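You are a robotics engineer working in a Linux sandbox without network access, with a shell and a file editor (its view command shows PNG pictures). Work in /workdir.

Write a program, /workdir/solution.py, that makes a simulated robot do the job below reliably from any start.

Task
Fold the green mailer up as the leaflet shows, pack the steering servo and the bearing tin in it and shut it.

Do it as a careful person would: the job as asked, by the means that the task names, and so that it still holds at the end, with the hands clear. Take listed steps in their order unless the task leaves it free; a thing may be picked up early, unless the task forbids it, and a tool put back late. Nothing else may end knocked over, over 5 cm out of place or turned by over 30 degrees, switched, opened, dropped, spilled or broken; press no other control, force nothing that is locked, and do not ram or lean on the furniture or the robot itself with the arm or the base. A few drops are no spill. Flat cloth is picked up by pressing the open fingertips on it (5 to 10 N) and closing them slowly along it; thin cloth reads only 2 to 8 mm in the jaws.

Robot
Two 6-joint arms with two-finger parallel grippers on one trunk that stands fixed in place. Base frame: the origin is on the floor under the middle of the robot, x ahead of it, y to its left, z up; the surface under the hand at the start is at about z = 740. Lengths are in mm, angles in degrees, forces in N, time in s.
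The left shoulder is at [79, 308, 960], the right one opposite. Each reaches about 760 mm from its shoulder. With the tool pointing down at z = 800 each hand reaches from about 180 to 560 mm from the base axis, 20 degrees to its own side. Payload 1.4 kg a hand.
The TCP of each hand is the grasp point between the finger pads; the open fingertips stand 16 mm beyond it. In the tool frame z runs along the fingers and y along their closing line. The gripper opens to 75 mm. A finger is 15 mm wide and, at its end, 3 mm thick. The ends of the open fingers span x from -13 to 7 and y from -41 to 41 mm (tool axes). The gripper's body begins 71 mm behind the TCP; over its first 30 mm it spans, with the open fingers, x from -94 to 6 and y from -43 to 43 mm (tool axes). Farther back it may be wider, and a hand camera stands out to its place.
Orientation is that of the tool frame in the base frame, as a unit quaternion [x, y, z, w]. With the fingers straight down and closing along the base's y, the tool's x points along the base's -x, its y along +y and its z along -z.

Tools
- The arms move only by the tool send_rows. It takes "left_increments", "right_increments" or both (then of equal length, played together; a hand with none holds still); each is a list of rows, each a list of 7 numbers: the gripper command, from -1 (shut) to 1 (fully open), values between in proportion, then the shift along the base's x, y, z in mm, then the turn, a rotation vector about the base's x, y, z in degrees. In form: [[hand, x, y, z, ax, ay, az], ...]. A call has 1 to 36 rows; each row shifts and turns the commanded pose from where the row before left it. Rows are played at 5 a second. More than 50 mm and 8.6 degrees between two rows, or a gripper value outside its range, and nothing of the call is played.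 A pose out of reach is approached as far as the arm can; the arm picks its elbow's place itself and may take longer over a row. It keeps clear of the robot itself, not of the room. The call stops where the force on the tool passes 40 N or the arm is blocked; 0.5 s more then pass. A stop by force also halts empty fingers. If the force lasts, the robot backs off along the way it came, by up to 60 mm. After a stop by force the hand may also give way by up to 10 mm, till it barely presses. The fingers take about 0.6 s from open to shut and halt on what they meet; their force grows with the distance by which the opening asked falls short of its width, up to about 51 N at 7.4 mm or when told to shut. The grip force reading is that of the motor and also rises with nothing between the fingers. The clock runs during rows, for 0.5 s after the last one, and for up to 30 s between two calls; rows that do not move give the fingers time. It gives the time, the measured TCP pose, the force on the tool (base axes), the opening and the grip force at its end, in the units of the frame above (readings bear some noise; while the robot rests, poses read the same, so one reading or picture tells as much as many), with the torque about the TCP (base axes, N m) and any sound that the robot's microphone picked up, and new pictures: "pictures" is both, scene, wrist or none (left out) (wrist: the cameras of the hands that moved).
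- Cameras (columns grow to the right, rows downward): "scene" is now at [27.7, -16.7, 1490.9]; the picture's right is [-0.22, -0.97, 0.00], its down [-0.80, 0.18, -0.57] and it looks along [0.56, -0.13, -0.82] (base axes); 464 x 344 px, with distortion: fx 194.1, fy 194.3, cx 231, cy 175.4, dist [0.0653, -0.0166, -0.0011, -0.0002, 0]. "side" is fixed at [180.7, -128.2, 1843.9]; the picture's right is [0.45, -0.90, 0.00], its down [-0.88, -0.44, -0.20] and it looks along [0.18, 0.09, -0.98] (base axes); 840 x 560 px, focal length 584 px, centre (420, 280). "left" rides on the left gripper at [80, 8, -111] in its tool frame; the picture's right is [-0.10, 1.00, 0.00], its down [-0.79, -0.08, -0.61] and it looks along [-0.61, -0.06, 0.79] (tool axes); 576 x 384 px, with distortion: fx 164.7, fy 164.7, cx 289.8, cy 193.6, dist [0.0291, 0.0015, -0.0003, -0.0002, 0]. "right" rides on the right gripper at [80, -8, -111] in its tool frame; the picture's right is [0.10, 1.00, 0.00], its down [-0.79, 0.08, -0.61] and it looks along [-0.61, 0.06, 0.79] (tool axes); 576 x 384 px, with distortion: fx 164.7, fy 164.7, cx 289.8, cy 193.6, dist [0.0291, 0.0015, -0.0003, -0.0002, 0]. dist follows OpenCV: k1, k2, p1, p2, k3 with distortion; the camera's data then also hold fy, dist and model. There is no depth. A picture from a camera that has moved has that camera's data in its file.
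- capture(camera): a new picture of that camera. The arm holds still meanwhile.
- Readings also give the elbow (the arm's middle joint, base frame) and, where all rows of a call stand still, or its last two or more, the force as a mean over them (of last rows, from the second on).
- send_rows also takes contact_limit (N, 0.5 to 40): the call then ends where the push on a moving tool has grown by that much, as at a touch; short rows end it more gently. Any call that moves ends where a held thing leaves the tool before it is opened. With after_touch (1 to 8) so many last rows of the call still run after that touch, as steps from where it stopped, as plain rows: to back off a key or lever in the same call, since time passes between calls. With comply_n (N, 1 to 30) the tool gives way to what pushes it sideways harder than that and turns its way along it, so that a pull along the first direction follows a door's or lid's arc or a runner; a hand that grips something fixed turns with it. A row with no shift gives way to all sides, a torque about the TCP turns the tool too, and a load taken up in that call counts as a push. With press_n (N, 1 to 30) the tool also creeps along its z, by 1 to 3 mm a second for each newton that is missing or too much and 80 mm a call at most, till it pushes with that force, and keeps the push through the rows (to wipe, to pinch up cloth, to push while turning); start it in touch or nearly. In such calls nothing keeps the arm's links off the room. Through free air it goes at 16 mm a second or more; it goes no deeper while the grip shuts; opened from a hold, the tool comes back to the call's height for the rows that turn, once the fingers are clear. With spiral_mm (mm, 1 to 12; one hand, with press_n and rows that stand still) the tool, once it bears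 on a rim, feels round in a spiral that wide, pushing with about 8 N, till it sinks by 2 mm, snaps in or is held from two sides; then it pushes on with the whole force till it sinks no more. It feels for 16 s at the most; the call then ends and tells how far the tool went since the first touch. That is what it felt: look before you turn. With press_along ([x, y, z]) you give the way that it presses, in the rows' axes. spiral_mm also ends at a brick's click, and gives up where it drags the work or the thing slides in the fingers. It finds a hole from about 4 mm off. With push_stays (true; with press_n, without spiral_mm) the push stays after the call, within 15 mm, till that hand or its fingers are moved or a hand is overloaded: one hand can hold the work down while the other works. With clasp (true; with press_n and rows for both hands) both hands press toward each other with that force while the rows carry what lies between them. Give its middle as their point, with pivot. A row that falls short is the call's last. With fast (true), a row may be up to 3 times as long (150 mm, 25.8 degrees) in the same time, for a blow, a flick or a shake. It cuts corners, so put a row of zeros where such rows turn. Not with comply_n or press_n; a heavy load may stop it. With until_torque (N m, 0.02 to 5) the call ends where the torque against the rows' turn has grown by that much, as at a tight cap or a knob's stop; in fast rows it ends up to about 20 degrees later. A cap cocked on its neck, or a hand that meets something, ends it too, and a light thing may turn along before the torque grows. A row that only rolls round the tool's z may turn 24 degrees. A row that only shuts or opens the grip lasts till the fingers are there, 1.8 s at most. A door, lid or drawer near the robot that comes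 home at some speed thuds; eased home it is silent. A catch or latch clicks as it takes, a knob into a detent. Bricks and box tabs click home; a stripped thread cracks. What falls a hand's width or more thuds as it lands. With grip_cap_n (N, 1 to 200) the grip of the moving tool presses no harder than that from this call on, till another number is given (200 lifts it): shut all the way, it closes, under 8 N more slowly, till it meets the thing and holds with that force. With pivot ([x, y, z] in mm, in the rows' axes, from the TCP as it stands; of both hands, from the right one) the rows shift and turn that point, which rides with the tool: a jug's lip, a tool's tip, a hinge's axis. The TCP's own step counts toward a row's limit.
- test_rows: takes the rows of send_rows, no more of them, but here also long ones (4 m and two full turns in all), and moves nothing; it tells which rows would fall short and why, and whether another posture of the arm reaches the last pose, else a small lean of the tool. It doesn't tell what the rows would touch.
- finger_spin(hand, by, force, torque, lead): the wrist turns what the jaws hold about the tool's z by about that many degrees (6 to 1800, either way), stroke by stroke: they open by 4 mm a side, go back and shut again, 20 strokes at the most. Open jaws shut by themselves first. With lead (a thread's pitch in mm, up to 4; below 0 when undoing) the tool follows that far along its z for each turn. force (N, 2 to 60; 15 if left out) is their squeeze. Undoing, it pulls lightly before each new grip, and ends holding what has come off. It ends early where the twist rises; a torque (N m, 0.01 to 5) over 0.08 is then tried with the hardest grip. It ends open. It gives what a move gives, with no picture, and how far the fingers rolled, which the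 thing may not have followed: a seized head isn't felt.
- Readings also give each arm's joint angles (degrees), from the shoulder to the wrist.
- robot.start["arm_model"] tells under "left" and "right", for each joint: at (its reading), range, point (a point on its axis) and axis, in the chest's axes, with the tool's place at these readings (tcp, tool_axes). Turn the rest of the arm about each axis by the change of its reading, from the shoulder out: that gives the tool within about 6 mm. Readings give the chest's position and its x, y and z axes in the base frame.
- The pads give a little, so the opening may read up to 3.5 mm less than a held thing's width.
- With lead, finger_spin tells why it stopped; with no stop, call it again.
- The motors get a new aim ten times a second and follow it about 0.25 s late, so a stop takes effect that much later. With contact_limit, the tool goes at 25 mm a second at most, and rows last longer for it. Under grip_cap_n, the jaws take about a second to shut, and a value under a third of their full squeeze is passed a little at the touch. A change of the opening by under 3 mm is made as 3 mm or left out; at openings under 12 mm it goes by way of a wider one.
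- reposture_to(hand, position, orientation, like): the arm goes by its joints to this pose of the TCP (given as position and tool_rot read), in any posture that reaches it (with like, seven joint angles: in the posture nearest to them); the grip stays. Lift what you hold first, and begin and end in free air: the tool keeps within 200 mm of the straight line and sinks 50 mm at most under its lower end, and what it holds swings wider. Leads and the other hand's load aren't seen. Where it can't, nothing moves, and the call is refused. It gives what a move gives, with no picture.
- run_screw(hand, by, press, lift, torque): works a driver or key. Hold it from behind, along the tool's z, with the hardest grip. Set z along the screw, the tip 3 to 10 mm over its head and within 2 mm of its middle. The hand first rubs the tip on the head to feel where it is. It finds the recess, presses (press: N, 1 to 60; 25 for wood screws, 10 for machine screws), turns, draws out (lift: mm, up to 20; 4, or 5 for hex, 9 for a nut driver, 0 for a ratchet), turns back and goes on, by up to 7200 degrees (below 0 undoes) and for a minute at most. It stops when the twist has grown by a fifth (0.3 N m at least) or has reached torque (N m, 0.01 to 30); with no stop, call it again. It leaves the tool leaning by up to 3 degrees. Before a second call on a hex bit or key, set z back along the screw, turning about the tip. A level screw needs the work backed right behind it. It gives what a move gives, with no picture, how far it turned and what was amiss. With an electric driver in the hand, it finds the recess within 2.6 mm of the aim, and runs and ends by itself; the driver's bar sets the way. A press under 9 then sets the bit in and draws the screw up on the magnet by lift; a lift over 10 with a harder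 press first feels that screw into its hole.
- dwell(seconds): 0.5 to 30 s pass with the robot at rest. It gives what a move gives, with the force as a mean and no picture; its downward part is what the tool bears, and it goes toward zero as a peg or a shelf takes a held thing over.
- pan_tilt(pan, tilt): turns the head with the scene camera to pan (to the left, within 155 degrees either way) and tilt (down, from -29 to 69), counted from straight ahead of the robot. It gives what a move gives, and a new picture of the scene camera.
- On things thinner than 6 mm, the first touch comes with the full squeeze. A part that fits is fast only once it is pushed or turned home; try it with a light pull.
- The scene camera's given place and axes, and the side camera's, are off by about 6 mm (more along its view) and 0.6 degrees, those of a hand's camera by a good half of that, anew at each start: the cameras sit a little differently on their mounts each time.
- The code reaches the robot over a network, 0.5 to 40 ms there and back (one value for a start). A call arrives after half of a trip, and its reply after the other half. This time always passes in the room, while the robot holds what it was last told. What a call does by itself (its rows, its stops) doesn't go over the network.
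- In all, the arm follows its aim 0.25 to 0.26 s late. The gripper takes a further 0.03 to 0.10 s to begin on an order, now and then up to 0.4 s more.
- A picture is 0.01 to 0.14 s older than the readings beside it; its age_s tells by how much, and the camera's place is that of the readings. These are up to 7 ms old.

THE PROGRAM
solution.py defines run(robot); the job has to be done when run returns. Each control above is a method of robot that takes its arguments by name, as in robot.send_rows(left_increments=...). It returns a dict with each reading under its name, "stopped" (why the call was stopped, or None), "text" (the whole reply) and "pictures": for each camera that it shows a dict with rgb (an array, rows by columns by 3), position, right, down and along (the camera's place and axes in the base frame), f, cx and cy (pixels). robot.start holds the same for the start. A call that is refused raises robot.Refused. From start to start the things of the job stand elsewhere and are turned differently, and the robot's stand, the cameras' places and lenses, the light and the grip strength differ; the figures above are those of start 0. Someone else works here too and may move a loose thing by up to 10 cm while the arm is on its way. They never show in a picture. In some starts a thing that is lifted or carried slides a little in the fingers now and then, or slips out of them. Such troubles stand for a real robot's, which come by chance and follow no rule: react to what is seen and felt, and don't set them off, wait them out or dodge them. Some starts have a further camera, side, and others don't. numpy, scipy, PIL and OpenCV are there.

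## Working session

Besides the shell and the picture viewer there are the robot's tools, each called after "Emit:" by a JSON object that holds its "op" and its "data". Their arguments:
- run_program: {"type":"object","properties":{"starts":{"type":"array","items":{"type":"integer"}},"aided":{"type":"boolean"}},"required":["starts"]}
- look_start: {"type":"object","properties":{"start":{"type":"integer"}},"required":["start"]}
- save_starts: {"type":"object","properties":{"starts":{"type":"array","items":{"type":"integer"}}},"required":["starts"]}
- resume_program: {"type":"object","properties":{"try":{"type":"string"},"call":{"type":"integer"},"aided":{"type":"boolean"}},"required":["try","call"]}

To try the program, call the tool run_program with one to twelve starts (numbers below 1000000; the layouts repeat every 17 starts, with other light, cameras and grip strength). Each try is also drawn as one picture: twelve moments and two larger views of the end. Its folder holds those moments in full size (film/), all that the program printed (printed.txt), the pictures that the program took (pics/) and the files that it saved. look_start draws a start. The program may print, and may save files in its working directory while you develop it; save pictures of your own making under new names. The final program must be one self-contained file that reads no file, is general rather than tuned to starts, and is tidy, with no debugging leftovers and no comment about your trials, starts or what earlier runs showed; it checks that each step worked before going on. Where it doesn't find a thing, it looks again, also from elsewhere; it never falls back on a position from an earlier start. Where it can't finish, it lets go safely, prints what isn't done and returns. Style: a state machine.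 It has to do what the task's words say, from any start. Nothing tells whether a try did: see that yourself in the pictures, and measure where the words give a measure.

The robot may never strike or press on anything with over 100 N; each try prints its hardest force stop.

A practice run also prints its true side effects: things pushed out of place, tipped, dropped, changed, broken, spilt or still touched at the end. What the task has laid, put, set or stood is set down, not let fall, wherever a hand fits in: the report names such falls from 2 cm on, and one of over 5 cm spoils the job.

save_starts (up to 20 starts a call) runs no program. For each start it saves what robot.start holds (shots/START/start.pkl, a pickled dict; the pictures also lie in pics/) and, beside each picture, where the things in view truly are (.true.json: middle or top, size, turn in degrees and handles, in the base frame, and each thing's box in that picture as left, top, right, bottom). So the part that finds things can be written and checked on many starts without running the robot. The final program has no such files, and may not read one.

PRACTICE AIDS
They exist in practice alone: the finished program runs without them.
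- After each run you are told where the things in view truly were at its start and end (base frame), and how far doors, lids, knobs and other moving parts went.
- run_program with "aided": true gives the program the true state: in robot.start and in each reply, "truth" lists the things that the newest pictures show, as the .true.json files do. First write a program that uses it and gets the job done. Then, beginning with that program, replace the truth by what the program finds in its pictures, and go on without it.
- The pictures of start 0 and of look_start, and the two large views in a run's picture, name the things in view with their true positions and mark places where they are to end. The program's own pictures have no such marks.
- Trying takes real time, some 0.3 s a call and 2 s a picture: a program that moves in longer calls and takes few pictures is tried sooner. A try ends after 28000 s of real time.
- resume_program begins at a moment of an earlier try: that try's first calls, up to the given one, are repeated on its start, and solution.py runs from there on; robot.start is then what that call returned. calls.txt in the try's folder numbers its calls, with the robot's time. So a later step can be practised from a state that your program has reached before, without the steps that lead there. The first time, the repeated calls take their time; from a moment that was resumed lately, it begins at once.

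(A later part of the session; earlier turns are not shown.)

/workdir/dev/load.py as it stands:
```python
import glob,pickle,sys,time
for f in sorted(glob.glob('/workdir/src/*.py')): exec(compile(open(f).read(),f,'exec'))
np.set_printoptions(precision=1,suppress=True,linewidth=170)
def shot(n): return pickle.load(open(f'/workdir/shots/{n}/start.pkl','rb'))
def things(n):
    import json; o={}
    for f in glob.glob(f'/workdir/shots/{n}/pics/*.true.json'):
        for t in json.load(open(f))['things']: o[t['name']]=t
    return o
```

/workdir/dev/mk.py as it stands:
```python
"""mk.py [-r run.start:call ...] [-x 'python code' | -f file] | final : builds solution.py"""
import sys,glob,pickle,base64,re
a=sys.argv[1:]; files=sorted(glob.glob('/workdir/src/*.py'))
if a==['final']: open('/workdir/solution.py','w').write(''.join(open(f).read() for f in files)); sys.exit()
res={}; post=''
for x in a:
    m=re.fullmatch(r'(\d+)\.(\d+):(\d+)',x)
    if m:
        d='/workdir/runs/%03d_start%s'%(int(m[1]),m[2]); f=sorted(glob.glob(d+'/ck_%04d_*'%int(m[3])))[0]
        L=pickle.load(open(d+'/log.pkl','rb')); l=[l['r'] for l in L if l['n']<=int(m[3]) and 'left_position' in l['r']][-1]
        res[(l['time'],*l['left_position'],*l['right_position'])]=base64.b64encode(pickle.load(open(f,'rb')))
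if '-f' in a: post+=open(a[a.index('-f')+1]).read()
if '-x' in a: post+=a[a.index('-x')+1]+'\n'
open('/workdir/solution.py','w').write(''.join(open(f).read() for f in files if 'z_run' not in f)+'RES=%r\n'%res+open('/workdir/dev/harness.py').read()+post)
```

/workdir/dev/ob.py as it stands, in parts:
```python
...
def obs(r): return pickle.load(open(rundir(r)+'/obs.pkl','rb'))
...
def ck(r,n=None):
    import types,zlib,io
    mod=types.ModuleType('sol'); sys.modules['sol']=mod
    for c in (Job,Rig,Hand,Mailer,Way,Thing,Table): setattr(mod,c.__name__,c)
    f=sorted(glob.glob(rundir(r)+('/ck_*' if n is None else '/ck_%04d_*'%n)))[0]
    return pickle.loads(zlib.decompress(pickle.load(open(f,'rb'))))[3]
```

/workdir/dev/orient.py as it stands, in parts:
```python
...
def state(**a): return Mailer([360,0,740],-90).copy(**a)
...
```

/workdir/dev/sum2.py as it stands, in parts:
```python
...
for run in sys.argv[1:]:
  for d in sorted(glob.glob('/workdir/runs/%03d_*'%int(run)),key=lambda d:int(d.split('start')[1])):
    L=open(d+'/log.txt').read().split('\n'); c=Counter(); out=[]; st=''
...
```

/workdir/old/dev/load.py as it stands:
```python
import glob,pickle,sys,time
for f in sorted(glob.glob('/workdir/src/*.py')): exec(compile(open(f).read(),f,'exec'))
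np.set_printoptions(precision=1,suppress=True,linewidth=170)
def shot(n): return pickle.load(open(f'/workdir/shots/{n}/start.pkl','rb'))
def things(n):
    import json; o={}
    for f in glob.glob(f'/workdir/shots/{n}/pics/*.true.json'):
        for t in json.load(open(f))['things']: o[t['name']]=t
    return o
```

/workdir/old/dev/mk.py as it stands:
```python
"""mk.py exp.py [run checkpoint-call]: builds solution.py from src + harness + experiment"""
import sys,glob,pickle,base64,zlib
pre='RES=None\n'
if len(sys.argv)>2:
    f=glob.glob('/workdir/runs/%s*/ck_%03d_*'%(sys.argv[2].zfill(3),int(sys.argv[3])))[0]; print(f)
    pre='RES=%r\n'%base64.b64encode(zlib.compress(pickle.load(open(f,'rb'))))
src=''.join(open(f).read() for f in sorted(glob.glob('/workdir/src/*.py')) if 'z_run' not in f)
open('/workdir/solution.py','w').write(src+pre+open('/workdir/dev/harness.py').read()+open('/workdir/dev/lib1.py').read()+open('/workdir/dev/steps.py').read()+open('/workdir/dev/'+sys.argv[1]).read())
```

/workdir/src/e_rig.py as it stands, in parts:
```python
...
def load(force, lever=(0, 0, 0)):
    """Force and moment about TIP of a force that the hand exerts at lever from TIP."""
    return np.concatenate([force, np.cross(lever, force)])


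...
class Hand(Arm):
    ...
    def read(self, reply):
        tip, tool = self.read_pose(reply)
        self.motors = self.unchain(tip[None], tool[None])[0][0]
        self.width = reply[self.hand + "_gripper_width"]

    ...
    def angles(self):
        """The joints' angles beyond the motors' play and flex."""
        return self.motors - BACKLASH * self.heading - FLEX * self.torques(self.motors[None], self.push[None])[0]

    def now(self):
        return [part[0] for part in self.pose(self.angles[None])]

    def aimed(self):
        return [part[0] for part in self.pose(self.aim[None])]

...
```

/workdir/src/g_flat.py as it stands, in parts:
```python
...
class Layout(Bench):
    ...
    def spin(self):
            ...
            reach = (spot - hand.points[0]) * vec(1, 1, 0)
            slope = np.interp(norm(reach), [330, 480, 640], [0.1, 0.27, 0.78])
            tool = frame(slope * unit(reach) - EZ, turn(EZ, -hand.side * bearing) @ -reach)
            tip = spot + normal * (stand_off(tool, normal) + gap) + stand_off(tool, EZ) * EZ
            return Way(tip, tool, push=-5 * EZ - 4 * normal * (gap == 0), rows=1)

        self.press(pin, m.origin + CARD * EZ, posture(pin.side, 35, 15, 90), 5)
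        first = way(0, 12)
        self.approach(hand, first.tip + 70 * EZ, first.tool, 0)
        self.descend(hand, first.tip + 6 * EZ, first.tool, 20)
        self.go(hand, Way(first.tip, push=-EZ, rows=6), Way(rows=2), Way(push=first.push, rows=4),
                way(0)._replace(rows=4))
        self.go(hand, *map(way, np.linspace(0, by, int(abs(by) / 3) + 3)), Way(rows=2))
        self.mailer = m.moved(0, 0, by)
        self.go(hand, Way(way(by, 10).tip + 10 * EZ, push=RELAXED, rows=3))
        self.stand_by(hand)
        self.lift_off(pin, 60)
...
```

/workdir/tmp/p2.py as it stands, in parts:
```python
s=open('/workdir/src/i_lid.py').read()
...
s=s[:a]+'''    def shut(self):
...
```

View /workdir/tmp/a.png

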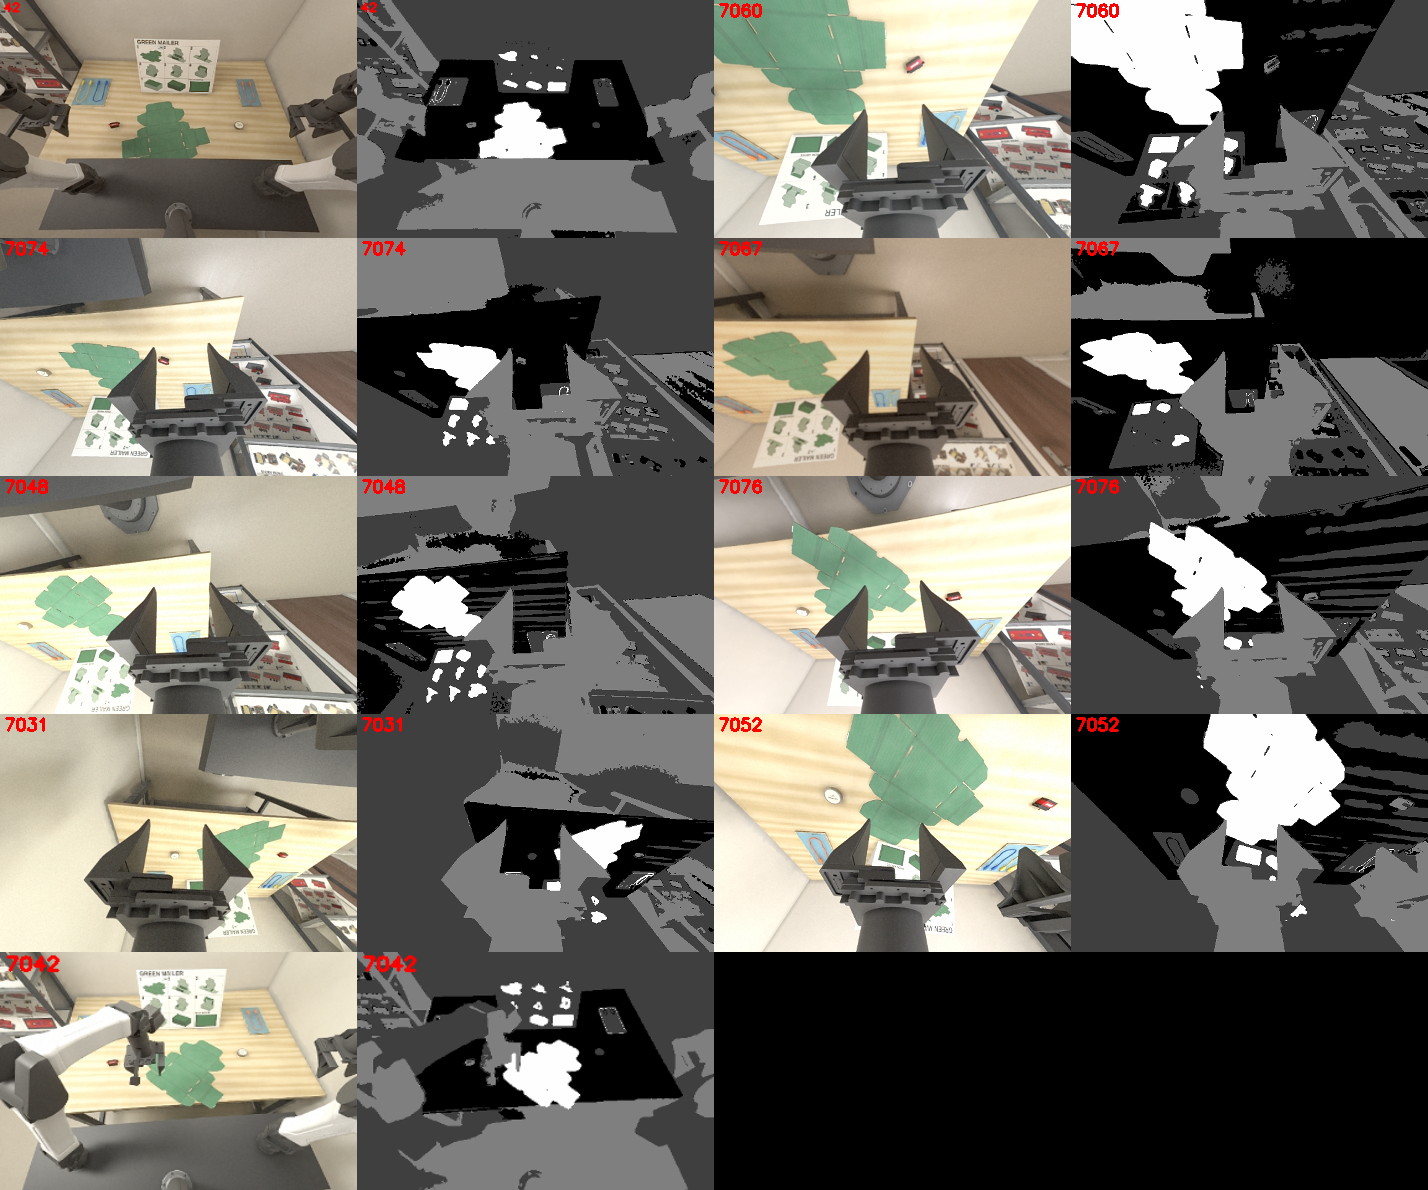

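```bash
cd /workdir
cat > tmp/x.py <<'E'
TRACE=('pinch_tuck','lower_lid')
def patch(job): job.rig.balances={c:np.ones(3) for c in('scene','left','right')}
STOP=lambda job: job.state[0] in('recover','inspect')
E
python3 dev/mk.py 114.5008:478 -f tmp/x.py
```

```text
(no output)
```

Emit:
{"op": "resume_program", "data": {"try": "114_start5008", "call": 478, "aided": true}}

```text
start 5008: the program ran to its end; ended at 1121 s after 41 calls; force stops 0; side effects: none; picture: runs/119_start5008/film.png
truly, at the start (base frame, mm): green mailer middle [473.0, -131.0, 741.0], turned -64.0 degrees; steering servo middle [536.0, 174.0, 750.0], turned -95.0 degrees; green mailer inside top [477.0, -129.0, 743.0], turned -64.0 degrees; bearing tin middle [562.0, -459.0, 748.0], turned -107.0 degrees; green mailer right front ear middle [449.0, -267.0, 741.0], turned to -0.0 degrees (shut 90.0, open 0.0); green mailer left inner wall middle [391.0, 36.0, 741.0], turned to 0.0 degrees (shut 90.0, open 0.0); green mailer right inner wall middle [555.0, -297.0, 741.0], turned to 0.0 degrees (shut 90.0, open 0.0)
truly, at the end (base frame, mm): green mailer middle [335.0, 73.0, 742.0], turned -100.0 degrees; steering servo middle [353.0, 106.0, 753.0], turned -2.0 degrees; green mailer inside top [339.0, 72.0, 743.0], turned -100.0 degrees; bearing tin middle [343.0, 42.0, 751.0], turned -117.0 degrees; green mailer left lid wing middle [372.0, 153.0, 849.0], turned to 75.8 degrees (shut 90.0, open 0.0); green mailer left wall top middle [350.0, 159.0, 800.0], turned to 94.9 degrees (shut 90.0, open 0.0); green mailer left outer wall middle [351.0, 163.0, 771.0], turned to 89.6 degrees (shut 90.0, open 0.0); green mailer left inner wall middle [350.0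, 156.0, 771.0], turned to 84.3 degrees (shut 90.0, open 0.0); green mailer left back ear middle [380.0, 154.0, 769.0], turned to 89.5 degrees (shut 90.0, open 0.0); green mailer left front ear middle [320.0, 165.0, 770.0], turned to 89.5 degrees (shut 90.0, open 0.0); green mailer lid middle [378.0, 65.0, 852.0], turned to 9.7 degrees (shut 90.0, open 0.0); green mailer tuck flap middle [343.0, 72.0, 900.0], turned to 87.3 degrees (shut 90.0, open 0.0); green mailer right lid wing middle [343.0, -8.0, 849.0], turned to 93.8 degrees (shut 90.0, open 0.0); green mailer back wall middle [388.0, 64.0, 771.0], turned to 90.9 degrees (shut 90.0, open 0.0); green mailer front wall middle [282.0, 82.0, 771.0], turned to 89.9 degrees (shut 90.0, open 0.0); green mailer right wall top middle [320.0, -13.0, 801.0], turned to 81.8 degrees (shut 90.0, open 0.0)
truly, parts that move: green mailer right front ear turns from 90 (shut) to 0 (open) degrees: -0 at the start, -11 to 141 on the way, 89.5 at the end; green mailer left inner wall turns from 90 (shut) to 0 (open) degrees: 0 at the start, -1.6 to 110.2 on the way, 84.3 at the end; green mailer right inner wall turns from 90 (shut) to 0 (open) degrees: 0 at the start, 0 to 111.7 on the way, 97.5 at the end; green mailer front wall turns from 90 (shut) to 0 (open) degrees: 0 at the start, 0 to 140.1 on the way, 89.9 at the end; green mailer right wall top turns from 90 (shut) to 0 (open) degrees: 0 at the start, 0 to 91.6 on the way, 81.8 at the end; green mailer right outer wall turns from 90 (shut) to 0 (open) degrees: -0 at the start, -0 to 90.4 on the way, 89.6 at the end; green mailer left front ear turns from 90 (shut) to 0 (open) degrees: -0 at the start, -11 to 143.1 on the way, 89.5 at the end; green mailer left wall top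 turns from 90 (shut) to 0 (open) degrees: 0 at the start, -3.2 to 99.2 on the way, 94.9 at the end
519 END inspect
```

```bash
cd /workdir && cat runs/119_start5008/log.txt | cut -c1-230; cat tmp/t5.py | head -30
```

```text
478 shut
      492 pinch_tuck:13  L(-36,35,159) e(1,-1,-1) r(-0,-0,0) F(0,1,1) w53 lid=4 tuck=117 (392,-6) -90 t2
      495 pinch_tuck:15  L(-40,32,138) e(-3,-0,-7) r(-0,1,1) F(-2,0,2) w53 (392,-6) -90 t1
      498 pinch_tuck:21  L(-43,33,127) e(-6,3,-15) r(0,2,1) F(-0,4,2) w44 lid=-4 tuck=131 (379,-4) -90 t3
    499 shut>pinch_tuck>go_ in row 6 (left hand): the held thing left the tool; the commanded pose i
      502 pinch_tuck:21  L(-44,30,124) e(-7,1,-16) r(-0,3,0) F(0,5,0) w39 tuck=138 wL=86 (371,-3) -90 t4
      504 lower_lid:9  L(-45,1,117) e(-8,-2,-7) r(-1,1,1) F(-0,4,1) w38 back=91 lid=8 wL=82 (366,-2) -90 t0
      506 lower_lid:9  L(-39,-14,100) e(-1,3,4) r(-0,-0,1) F(-3,0,7) w40 lid=20 tuck=135 wL=68 (357,-6) -91 t0
      508 lower_lid:9  L(-31,-10,97) e(6,13,19) r(3,-3,0) F(-0,3,8) w41 lid=26 tuck=145 tL=96 iL=83 wL=65 (352,-10) -95 t0
      510 lower_lid:15  L(-31,-10,98) e(6,13,20) r(4,-3,0) F(-1,1,8) w41 (352,-10) -95 t0
      512 lower_lid:15  L(-30,-10,98) e(7,13,20) r(4,-3,0) F(-1,2,10) w40 (352,-10) -95 t0
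      514 lower_lid:15  L(-30,-9,98) e(7,14,20) r(4,-3,0) F(-2,0,14) w40 (352,-10) -95 t0
519 END inspect
"""t5.py run.start first last : hand tips in the mailer frame, error against aim"""
exec(open('/workdir/dev/ob.py').read())
r=sys.argv[1]; a,b=int(sys.argv[2]),int(sys.argv[3]); job=ck(r,a); m=job.mailer
L={l['n']:l for l in pickle.load(open(rundir(r)+'/log.pkl','rb'))}; C={}
for o in obs(r):
    if o[0]=='cmd': C[o[1],o[2]]=o
fmt=lambda v:'('+','.join('%.0f'%x for x in v)+')'
print(r,fmt(m.origin),round(m.yaw),{k:round(v) for k,v in m.angles.items() if k in('back','lid','tuck','wingL','wingR')})
for n in range(a+1,b+1):
    l=L[n]
    if 'left_position' not in l['r'] or (sys.argv[4:] and not any(k in l['at'] for k in sys.argv[4:])): continue
    out=''
    for h in job.hands:
        if (n,h.hand) in C:
            _,_,_,h.aim,c,h.heading,h.push,*_=C[n,h.hand]; h.read(l['r']); tip,tool=h.now()
            out+=' %s%s e%s r%s F%s w%.0f'%(h.mark,fmt(m.to_own(tip)),fmt((tip-h.aimed()[0])@m.axes),fmt(to_rotvec(tool@h.aimed()[1].T)@m.axes),fmt(h.force@m.axes),h.width)
    print(n,l['at'].replace('>go_','').split('>')[-1][:9],out,(l['r'].get('stopped') or '')[8:50],l['r'].get('heard',''))
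```

```bash
cd /workdir && cat > tmp/t26.py <<'E'
"""every shut attempt of these runs: misses along the way"""
exec(open('/workdir/dev/ob.py').read())
import re
fmt=lambda v:','.join('%.0f'%x for x in v)
for R in sys.argv[1:]:
  for d in sorted(glob.glob('/workdir/runs/%03d_*'%int(R))):
    r='%s.%s'%(R,d.split('start')[1])
    cks=sorted((int(f.split('ck_')[1][:4]),f.split('_')[-1][:-4]) for f in glob.glob(d+'/ck_*'))
    if not any(k=='shut' for _,k in cks): continue
    L={l['n']:l for l in pickle.load(open(d+'/log.pkl','rb'))}; C={(o[1],o[2]):o for o in obs(r) if o[0]=='cmd'}; txt=open(d+'/log.txt').read()
    for (a,k),(b,k2) in zip(cks,cks[1:]):
        if k!='shut': continue
        import types,zlib
        ck(r,a); job=pickle.loads(zlib.decompress(pickle.load(open(d+'/ck_%04d_shut.pkl'%a,'rb'))))[3]; m=job.mailer; S={}
        for n in range(a+1,b+1):
            l=L[n]; at=l['at']
            if 'left_position' not in l['r'] or 'settle' in at or 'approach' in at: continue
            for h in job.hands:
                if (n,h.hand) in C:
                    _,_,_,h.aim,c,h.heading,h.push,*_=C[n,h.hand]; h.read(l['r']); e=(h.now()[0]-h.aimed()[0])@m.axes
                    key=next((s for s in('fork','pinch','lower') if s in at),None)
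                    if key and (h.hand=='right')==(key=='fork') and h.push.any(): S.setdefault(key,[]).append((e,h.push[2],h.width-np.nan))
        t=txt[txt.index('\n%d shut'%a if '\n%d shut'%a in txt else '%d shut'%a)+1:].split('\n')[1:]; t=[x for x in t if 'held thing' not in x and 'heard' not in x and ':' not in x[:30].replace('shut:','')][0]
        res=t[t.index('shut:')+6:][:32] if 'shut:' in t else ' '.join(re.findall(r'(?:lid|wL)=-?\d+',t))+' '+''.join(re.findall(r'\(\d+,-?\d+\) -\d+',t))
        f=S.get('fork',[])
        print(r,a,'t%.0f'%m.angles['tuck'],'| F z',fmt([x[0][2] for x in f]),'end',fmt(f[-1][0]) if f else '','%.1f'%-f[-1][1] if f else '','| P',' '.join(fmt(x[0]) for x in S.get('pinch',[])[1:]),'| L',' '.join(fmt(x[0]) for x in S.get('lower',[])[:3]),'|',res)
E
python3 tmp/t26.py 107 109 114 2>&1 | cut -c1-240
```

```text
107.3002 490 t40 | F z 0,0,1,1,-0,-1 end 1,-1,-1 4.9 | P -3,0,-5 -2,-1,-5 -2,-0,-6 | L -2,1,-3 0,2,2 1,-1,0 | lid=91 (388,10) -102(0,0) -0
107.3008 490 t38 | F z 1,1,2,1,-0,-1 end 0,-1,-1 5.3 | P 0,-0,-4 1,-2,-4 -0,-1,-6 | L -1,1,-3 0,1,4 3,-1,-1 | lid=91 (392,10) -101
107.4001 551 t41 | F z 1,1,2,2,1,1 end 0,3,1 5.4 | P -1,1,-0 -1,-0,-1 -1,-1,-1 | L -0,1,1 0,1,4 1,-2,-1 | lid=91 (393,0) -95(0,0) -0
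107.4002 485 t38 | F z 0,1,2,2,1,1 end 1,0,1 5.4 | P 1,-2,-4 1,-4,-7 -0,-4,-8 | L -1,-1,-4 2,1,2 2,-1,2 | lid=91 (380,19) -102
107.4003 530 t38 | F z 1,2,2,3,2,1 end 0,3,1 5.8 | P 0,-0,-1 -0,-0,-5 0,-4,-5 | L -1,-3,-2 1,-1,2 1,-3,-1 | lid=91 (388,1) -100(2,1) -0
107.4004 534 t38 | F z 2,2,2,3,2,1 end -0,0,1 5.7 | P -1,-2,-4 -0,-2,-3 -1,-3,-7 | L -2,-1,-2 1,1,5 3,-1,-0 | lid=91 (389,20) -103
107.4005 490 t37 | F z 1,0,-1,-1,-1,-1 end 2,-1,-1 4.7 | P -1,-0,-2 -0,-2,-1 -0,-2,-3 | L -0,0,-1 1,0,2 2,-2,-2 | lid=91 wL=94 (388,13) -103(1,1) -0
107.4006 603 t35 | F z 3,4,5,6,6,6,6,6 end -1,1,6 7.1 | P -1,-3,-5 -2,-2,0 -1,-6,-4 | L -1,-3,-1 -1,-2,3 -0,-5,-1 | lid=91 (394,13) -98(1,-1) -0
109.4006 551 t39 | F z 1,2,3,3,3,1 end -0,2,1 5.9 | P -1,-1,-2 -0,-3,-3 -1,-4,-5 | L -2,-3,-1 0,1,4 2,1,2 | lid=91 (387,20) -103(2,-1) -0
109.4007 528 t38 | F z 0,0,0,1,-0,-1 end 1,-0,-1 5.0 | P 1,-1,1 2,-2,4 1,-1,-1 | L 0,0,2 1,2,8 3,0,4 | lid=91 (395,21) -101(0,0) -0
109.4008 507 t39 | F z 1,1,2,2,2,0 end 1,1,0 5.4 | P -1,1,-1 -0,-1,-5 -1,-2,-5 | L -2,-0,-1 -1,1,4 2,1,2 | lid=91 (397,15) -102(1,0) -0
109.4009 527 t37 | F z -1,-1,-1,1,-1,-1 end 1,1,-1 4.3 | P -1,-0,-2 -1,-2,-3 -0,-2,-4 | L 0,-0,-1 0,-1,4 1,-3,1 | lid=91 (400,16) -101
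109.4010 490 t36 | F z 1,0,-0,-0,-2,-3 end 1,-0,-3 4.7 | P -2,0,-3 -2,0,-0 -2,-2,-4 | L -2,-0,-2 -2,-0,4 1,-3,1 | lid=91 (391,3) -100(0,0) -0
109.4011 473 t40 | F z 1,1,2,2,1,-0 end 1,2,-0 5.3 | P 1,0,2 1,0,-3 1,-3,-4 | L 1,-1,-1 1,3,6 2,-1,0 | lid=91 (399,16) -100(0,2) -0
109.4012 477 t39 | F z 1,0,1,1,1,-1 end 1,3,-1 5.1 | P -3,1,-6 -2,-2,-9 -2,-3,-9 | L -3,-2,-4 -2,0,3 1,0,3 | lid=91 (389,9) -104(1,1) -0
109.4013 500 t38 | F z -0,0,0,1,-1,-2 end 1,1,-2 4.7 | P 1,-2,-4 -1,-6,-8 -0,-3,-8 | L -1,-0,-3 -0,1,3 1,-2,1 | lid=91 wL=94 (386,9) -101
109.4014 559 t38 | F z 1,1,2,3,3,-1 end -0,-0,-1 5.8 | P -2,1,-0 -1,0,-1 -1,2,-3 | L -1,-0,-1 1,-0,3 3,-2,-3 | lid=91 (395,12) -102
109.4015 480 t38 | F z 1,-0,-0,-1,-2 end 2,2,-2 4.8 | P -1,-2,-6 -2,-4,-6 -1,-2,-6 | L -1,-0,-5 2,0,0 2,-2,-1 | lid=91 (393,14) -103
109.4016 496 t39 | F z 0,1,2,3,3,1 end -1,1,1 5.6 | P -1,0,0 -2,1,-3 -1,-4,-7 | L -1,-1,-2 -1,-0,4 1,-1,1 | lid=91 (390,18) -101
109.4017 492 t39 | F z 0,0,1,3,3,0 end 1,2,0 5.3 | P -0,-0,-0 0,-0,-5 -0,-2,-7 | L -2,-1,-2 -1,1,6 0,-0,4 | lid=91 (397,12) -102
114.5008 478 t38 | F z -0,-1,-1,-2,-2 end 1,0,-2 4.5 | P -2,-3,-11 -2,-3,-8 -4,-1,-12 | L -5,2,-6 1,7,7 12,12,25 | the lid doesn't come down freely
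114.5008 544 t70 | F z -6,-8,-10 end 4,-5,-10 2.1 | P -6,1,-16 -7,3,-16 -7,8,-12 | L  | the tuck flap isn't pinched by i
114.5008 584 t77 | F z -3,-4,-8 end 4,-4,-8 2.2 | P -5,-1,-11 -6,-2,-10 -6,0,-13 | L -7,-0,-7 -0,8,9 11,12,23 | the lid doesn't come down freely
114.5008 644 t66 | F z -7,-10,-13 end 6,-5,-13 2.2 | P -5,-1,-14 -5,2,-11 -7,1,-13 | L -7,-5,-11 -3,-2,-4 2,9,11 | wL=76 (347,82) -104
114.5012 506 t41 | F z 0,0,1,2,2,-0 end 2,2,-0 5.1 | P 2,-1,-3 2,-1,-6 3,-4,-6 | L 0,-3,-2 1,-0,3 4,0,1 | lid=91 (399,27) -104(1,0) -0
```

```bash
cd /workdir && ls && wc -l src/*.py && cat src/i_lid.py
```

```text
dev
old
pics
runs
shots
solution.py
src
start0
tmp
    86 src/a_base.py
   142 src/b_card.py
   130 src/c_arm.py
   358 src/d_sight.py
   311 src/e_rig.py
   206 src/f_bench.py
   147 src/g_flat.py
   266 src/h_fold.py
   223 src/i_lid.py
   131 src/j_pack.py
   149 src/k_job.py
     2 src/z_run.py
  2151 total
# ------------------------------------------------------------------ steps: the lid

LID_BACK = -30  # how far the lid is bent back for it to stay upright
TUCK_FOLD = 122  # how far the tuck flap is bent while the lid comes down


def cradle(mailer, flap, x, y, tool, gap):
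    """A waypoint with one finger on the outer face of a flap of the lid and the other gap behind the lid."""
    normal, lid = mailer.normal(flap), mailer.normal("lid")
    across = toward(tool[:, 1], -lid)
    pad = mailer.point(flap, x, y) - normal * pad_reach(tool, across, normal)
    opening = min(60, ((pad - mailer.point("lid", 0, 113)) @ lid + gap + 6 * abs(tool[:, 0] @ lid)) / -(across @ lid))
    return Way(pad + across * opening / 2, tool, opening, rows=1)


class Closing(Folding):
    """The wings, the tuck flap and the lid."""

    def hold_front(self, hand):
        """Holds the box down by its front wall."""
        self.grip_front(hand, -53 * hand.side, 20, self.lean(hand, 27, 0, 90), opening=25)
        self.go(hand, Way(push=-5 * EZ), Way(rows=1))

    def fold_wing(self, hand):
        """Pinches a wing against the lid."""
        m, holder, out = self.mailer, self.other(hand), self.outward(hand)
        wing, tool = "wing" + hand.mark, self.lean(hand, 58, 0, 90)

        def way(angle, effort=1):
            folded = m.copy(**{wing: angle})
            force = effort * np.interp(angle, [0, 15, 30, 110, 130], [0, 4, 2, 3, 0]) * folded.normal(wing)
            gap = np.interp(angle, [0, 85, 110, 130], [45, 20, 10, 0])
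            return cradle(folded, wing, -115 * hand.side, 174, tool, gap)._replace(push=force)

        if self.packed:
            self.hold_front(holder)
        else:
            self.press(holder, m.to_world([0, -8, CARD]), self.lean(holder, 30, 10, 90), 15)
        start = min(m.angles[wing], 60) if m.angles[wing] > 20 else 0
        first = way(start - 14, 0)
        self.approach(hand, first.tip + 70 * out + vec(-40, 0, 20), tool, first.opening)
        self.go(hand, Way(first.tip + 50 * out), Way(first.tip, rows=4), Way(rows=1))
        for stretch in ((start - 8, start + 40, 13), (start + 46, 106, 11), (111, 161, 10)):
            self.go(hand, *map(way, np.linspace(*stretch)), Way(rows=2))
        self.rig.wait(18)
        m.angles[wing] = 91
        self.go(hand, *[way(a, 0) for a in range(147, 74, -12)], Way(way(75).tip + 70 * out + 10 * EZ))
        if self.packed:
            self.release_front(holder)
        else:
            self.go(holder, Way(push=RELAXED, rows=3), Way(m.to_world([0, -33, 80])))

    def beside_lid(self, hand, angle):
        """Tool axes for reaching in from the side to the lid's end, rolled by that angle with the lid."""
        return turn(self.mailer.axes[:, 0], angle) @ self.lean(hand, 53, 0, 90)

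    def crack_tuck(self):
        """Takes the tuck flap by its faces and twists it forward."""
        m, hand, holder = self.mailer, self.right, self.left

        def way(angle, effort=1):
            bent = m.copy(lid=m.angles["lid"] + effort * np.interp(angle, [0, 15, 40, 80], [0, 2, -2, -8]), tuck=angle)
            tool = self.beside_lid(hand, bent.angles["back"] - 90 + bent.angles["lid"] + angle)
            push = np.interp(angle, [0, 15, 80], [0, 1.5, 3]) * m.axes[:, 1] - np.interp(angle, [0, 8], [0, 3]) * EZ
            return Way(bent.point("tuck", 48, 250, CARD / 2), tool, push=effort * push, rows=1)

        self.hold_front(holder)
        first = way(m.angles["tuck"], 0)
        self.approach(hand, first.tip + 80 * self.outward(hand) + vec(-40, 0, 35), first.tool, 40)
        self.go(hand, Way(first.tip - 40 * first.tool[:, 2]), Way(first.tip, rows=4),
                Way(opening=0, rows=2), Way(rows=3))
        if not 1 < hand.width < 9:
            raise Trouble("the tuck flap isn't in the jaws")
        twisting = map(way, np.arange(m.angles["tuck"] + 4, 79, 4))
        self.go(hand, *[step for step in twisting if hand.reaches([step])], Way(rows=2))
        self.rig.wait(6)
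        last, m.angles["tuck"] = way(42, 0), 38
        self.go(hand, *[way(a, 0) for a in (64, 57, 49)], last,
                Way(opening=25, rows=2), Way(last.tip - 55 * last.tool[:, 2]))
        self.release_front(holder)

    def open_lid(self):
        """Pushes a lid that has sprung half open back by the tuck flap's edge, so that it can be shut anew."""
        m, hand, holder = self.mailer, self.right, self.left
        start, tool = m.angles["lid"], self.lean(hand, 40, 0, 90)

        def way(lid, force, gap=0):
            edge = m.copy(lid=lid).point("tuck", 0, 270.5, CARD / 2)
            return Way(edge + 24 * tool[:, 2] - (6 + gap) * m.axes[:, 1], tool, push=force * m.axes[:, 1], rows=1)

        self.press(holder, m.to_world([-87 * holder.side, -42, 62]), self.lean(holder, 45, 0, 0), 10)
        first = way(start, 0, 18)
        self.approach(hand, first.tip - 70 * tool[:, 2], tool, 0)
        self.go(hand, Way(first.tip, rows=4), way(start, 0)._replace(rows=3))
        self.go(hand, *[way(a, 2) for a in np.linspace(start - 2, LID_BACK, 24)], Way(rows=2))
        self.rig.wait(12)
        m.angles["lid"] = 0
        self.go(hand, *[way(a, 0) for a in np.linspace(LID_BACK + 4, 16, 10)],
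                Way(way(16, 0, 12).tip - 70 * tool[:, 2]))
        self.lift_off(holder, 40)

    def shut(self):
        """One hand bends the tuck flap in, the other takes it over and lowers the lid, the first presses it home."""
        self.fork_tuck(self.right)
        self.pinch_tuck(self.left)
        self.lower_lid(self.left)
        self.press_lid(self.right, self.left)

    def fork_tuck(self, hand):
        """Bends the tuck flap down with one finger on its face and the other before its edge."""
        m, lag = self.mailer, 59  # the fingers stand at that angle to the flap
        lid, start, x = m.angles["lid"], m.angles["tuck"], -42 * hand.side

        def way(angle, lower, force, slack):
            bent = m.copy(lid=lid + lower, tuck=angle)
            tool = self.beside_lid(hand, m.angles["back"] - 90 + lid + lower + angle - lag)
            flap = bent.placements()["tuck"][0]
            opening = 23 * np.sin(np.radians(lag)) + 3 * np.cos(np.radians(lag)) + slack
            pad = bent.point("tuck", x, 247.5) - flap[:, 2] * 6 * abs(tool[:, 0] @ flap[:, 2])
            push = force * unit(np.interp(angle, [80, 115], [0.15, 0.3]) * m.axes[:, 1] - EZ)
            return Way(pad + toward(tool[:, 1], flap[:, 1]) * opening / 2, tool, opening, push, rows=1)

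        def bending(angle, extra):
            force = np.interp(angle - start, [0, 10, 30, 45], [1, 2.7, 4.1, 4.8])
            return way(angle, np.interp(angle - start, [0, 8, 60], [2, 6, 5]), force + extra, 1.5)

        def touched(angles):
            return m.copy(lid=angles[0], tuck=angles[1]).point("tuck", x, 247.5)

        def felt(angle):
            """The angles of the lid and the flap, going by where the fingers are."""
            aimed = [lid + 5, angle]
            spot = touched(aimed) + hand.miss()
            return least_squares(lambda angles: touched(angles) - spot, aimed).x

        first = way(start, 0, 0, 9)
        up = toward(unit(np.cross(m.axes[:, 0], first.tool[:, 1])), EZ)
        self.approach(hand, first.tip + 35 * up + 90 * self.outward(hand), first.tool, first.opening)
        self.confirm(hand)
        self.go(hand, *[hand.eased(first.tip + gap * up, first.tool)._replace(rows=4) for gap in (35, 8)], Way(rows=1))
        self.rig.settle([hand], 2.5)
        extra = 0
        for angles in [*np.array_split(np.linspace(start, 104, 18), 6), [104], [104]]:
            self.go(hand, *[bending(angle, extra) for angle in angles], Way(rows=2))
            state = felt(angles[-1])
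            extra = np.clip(extra + 0.05 * (lid + 5 + angles[-1] - state.sum()), -1, 2.5)
            if state[1] > 96:
                break
        m.angles["lid"], m.angles["tuck"] = state
        if not 88 < m.angles["tuck"] < 122:
            raise Trouble("the tuck flap hasn't followed the fingers")

    def on_tuck(self, hand, lid, tuck, gap, push):
        """A waypoint with one finger on the tuck flap and the other gap behind the lid."""
        bent, tool = self.mailer.copy(lid=lid, tuck=tuck), self.beside_lid(hand, 0.87 * lid - 22)
        return cradle(bent, "tuck", -37 * hand.side, 253, tool, gap)._replace(push=push)

    def pinch_tuck(self, hand):
        """Takes the bent flap over from the other hand, and folds it on till it and the lid are between the fingers."""
        m, helper, out = self.mailer, self.other(hand), self.outward(hand)
        lid, start = m.angles["lid"], m.angles["tuck"]

        def way(angle):
            down = unit(np.interp(angle, [112, TUCK_FOLD], [0.28, 0]) * m.axes[:, 1] - EZ)
            push = np.interp(angle, [90, 110, TUCK_FOLD], [4.8, 5.3, 4.8]) * down
            return self.on_tuck(hand, lid, angle, np.interp(angle, [100, 112, TUCK_FOLD], [16, 10, 0]), push)

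        first = way(start)
        up = toward(unit(np.cross(m.axes[:, 0], first.tool[:, 1])), EZ)
        self.approach(hand, first.tip + 70 * out + 45 * up, first.tool, first.opening)
        self.go(hand, Way(first.tip + 35 * up), Way(first.tip + 16 * up, rows=3), Way(rows=1))
        self.rig.settle([hand], 2.5)
        self.go(hand, Way(first.tip, rows=4), Way(push=0.5 * first.push, rows=2), Way(rows=1))
        (tip, tool), normal = helper.aimed(), m.normal("tuck")
        self.rig.move({hand: [Way(push=first.push, rows=3)],
                       helper: [Way(push=RELAXED, rows=3), Way(tip - 24 * normal, rows=3),
                                Way(tip - 45 * normal - 110 * out, turn(m.axes[:, 0], -30) @ tool)]})
        for angles in np.array_split(np.linspace(min(start + 3, TUCK_FOLD), TUCK_FOLD, 10), 2):
            self.go(hand, *map(way, angles), Way(rows=2))
        if hand.width > hand.opening + 7 or hand.miss()[2] < -18:
            raise Trouble("the tuck flap isn't pinched by its face")
        m.angles["tuck"] = TUCK_FOLD

    def lower_lid(self, hand):
        """Carries the pinched flap and lid down till the flap is in the box."""
        m = self.mailer

        def way(lid):
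            cracking = np.interp(lid, [3, 15, 25], [0, 1, 0]) * m.copy(lid=lid).normal("lid")
            return self.on_tuck(hand, lid, TUCK_FOLD, 0, cracking - np.interp(lid, [18, 35, 55], [5.3, 3, 2]) * EZ)

        for angles in (np.linspace(m.angles["lid"] + 3, 30, 8), np.linspace(34, 54, 6), np.linspace(57, 68, 4)):
            self.go(hand, *map(way, angles), Way(rows=2))
            m.angles["lid"] = angles[-1]
            if norm(hand.miss()) > 24:
                raise Trouble("the lid doesn't come down freely")
        for _ in range(3):
            if hand.miss()[2] > -0.5:
                self.go(hand, Way(push=hand.push - load(1.5 * EZ), rows=2), Way(rows=2))

    def press_lid(self, hand, carrier=None):
        """Presses the lid down flat; a hand that carries it lets go once it is held."""
        m, tool, start = self.mailer, self.lean(hand, 50, 0, 90), self.mailer.angles["lid"]

        def way(angle, effort):
            return self.behind("lid", angle, "lid", -35 * hand.side, 180, tool, effort)

        first = way(start - 8, 0)
        self.go(hand, Way(first.tip + 60 * self.outward(hand) + 50 * EZ, tool, 0), Way(first.tip, rows=4),
                way(start - 4, 1), way(start, 2), Way(rows=1))
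        if not -16 < hand.miss()[2] < 10:
            raise Trouble("the lid isn't felt where it should be")
        if carrier:
            (tip, axes), out = carrier.aimed(), self.outward(carrier)
            self.go(carrier, Way(opening=carrier.opening + 12, push=RELAXED, rows=3),
                    Way(tip + 45 * out - 10 * axes[:, 2], opening=carrier.opening + 16, rows=5),
                    Way(tip + 110 * out - 10 * axes[:, 2] + 20 * EZ, turn(m.axes[:, 0], -15) @ axes))
        self.go(hand, *[way(a, 2) for a in np.linspace(start + 2, 90, 8)], Way(push=-10 * EZ), Way(rows=2))
        self.rig.wait(15)
        m.angles.update(lid=90, tuck=90)
        self.lift_off(hand, 60)
```

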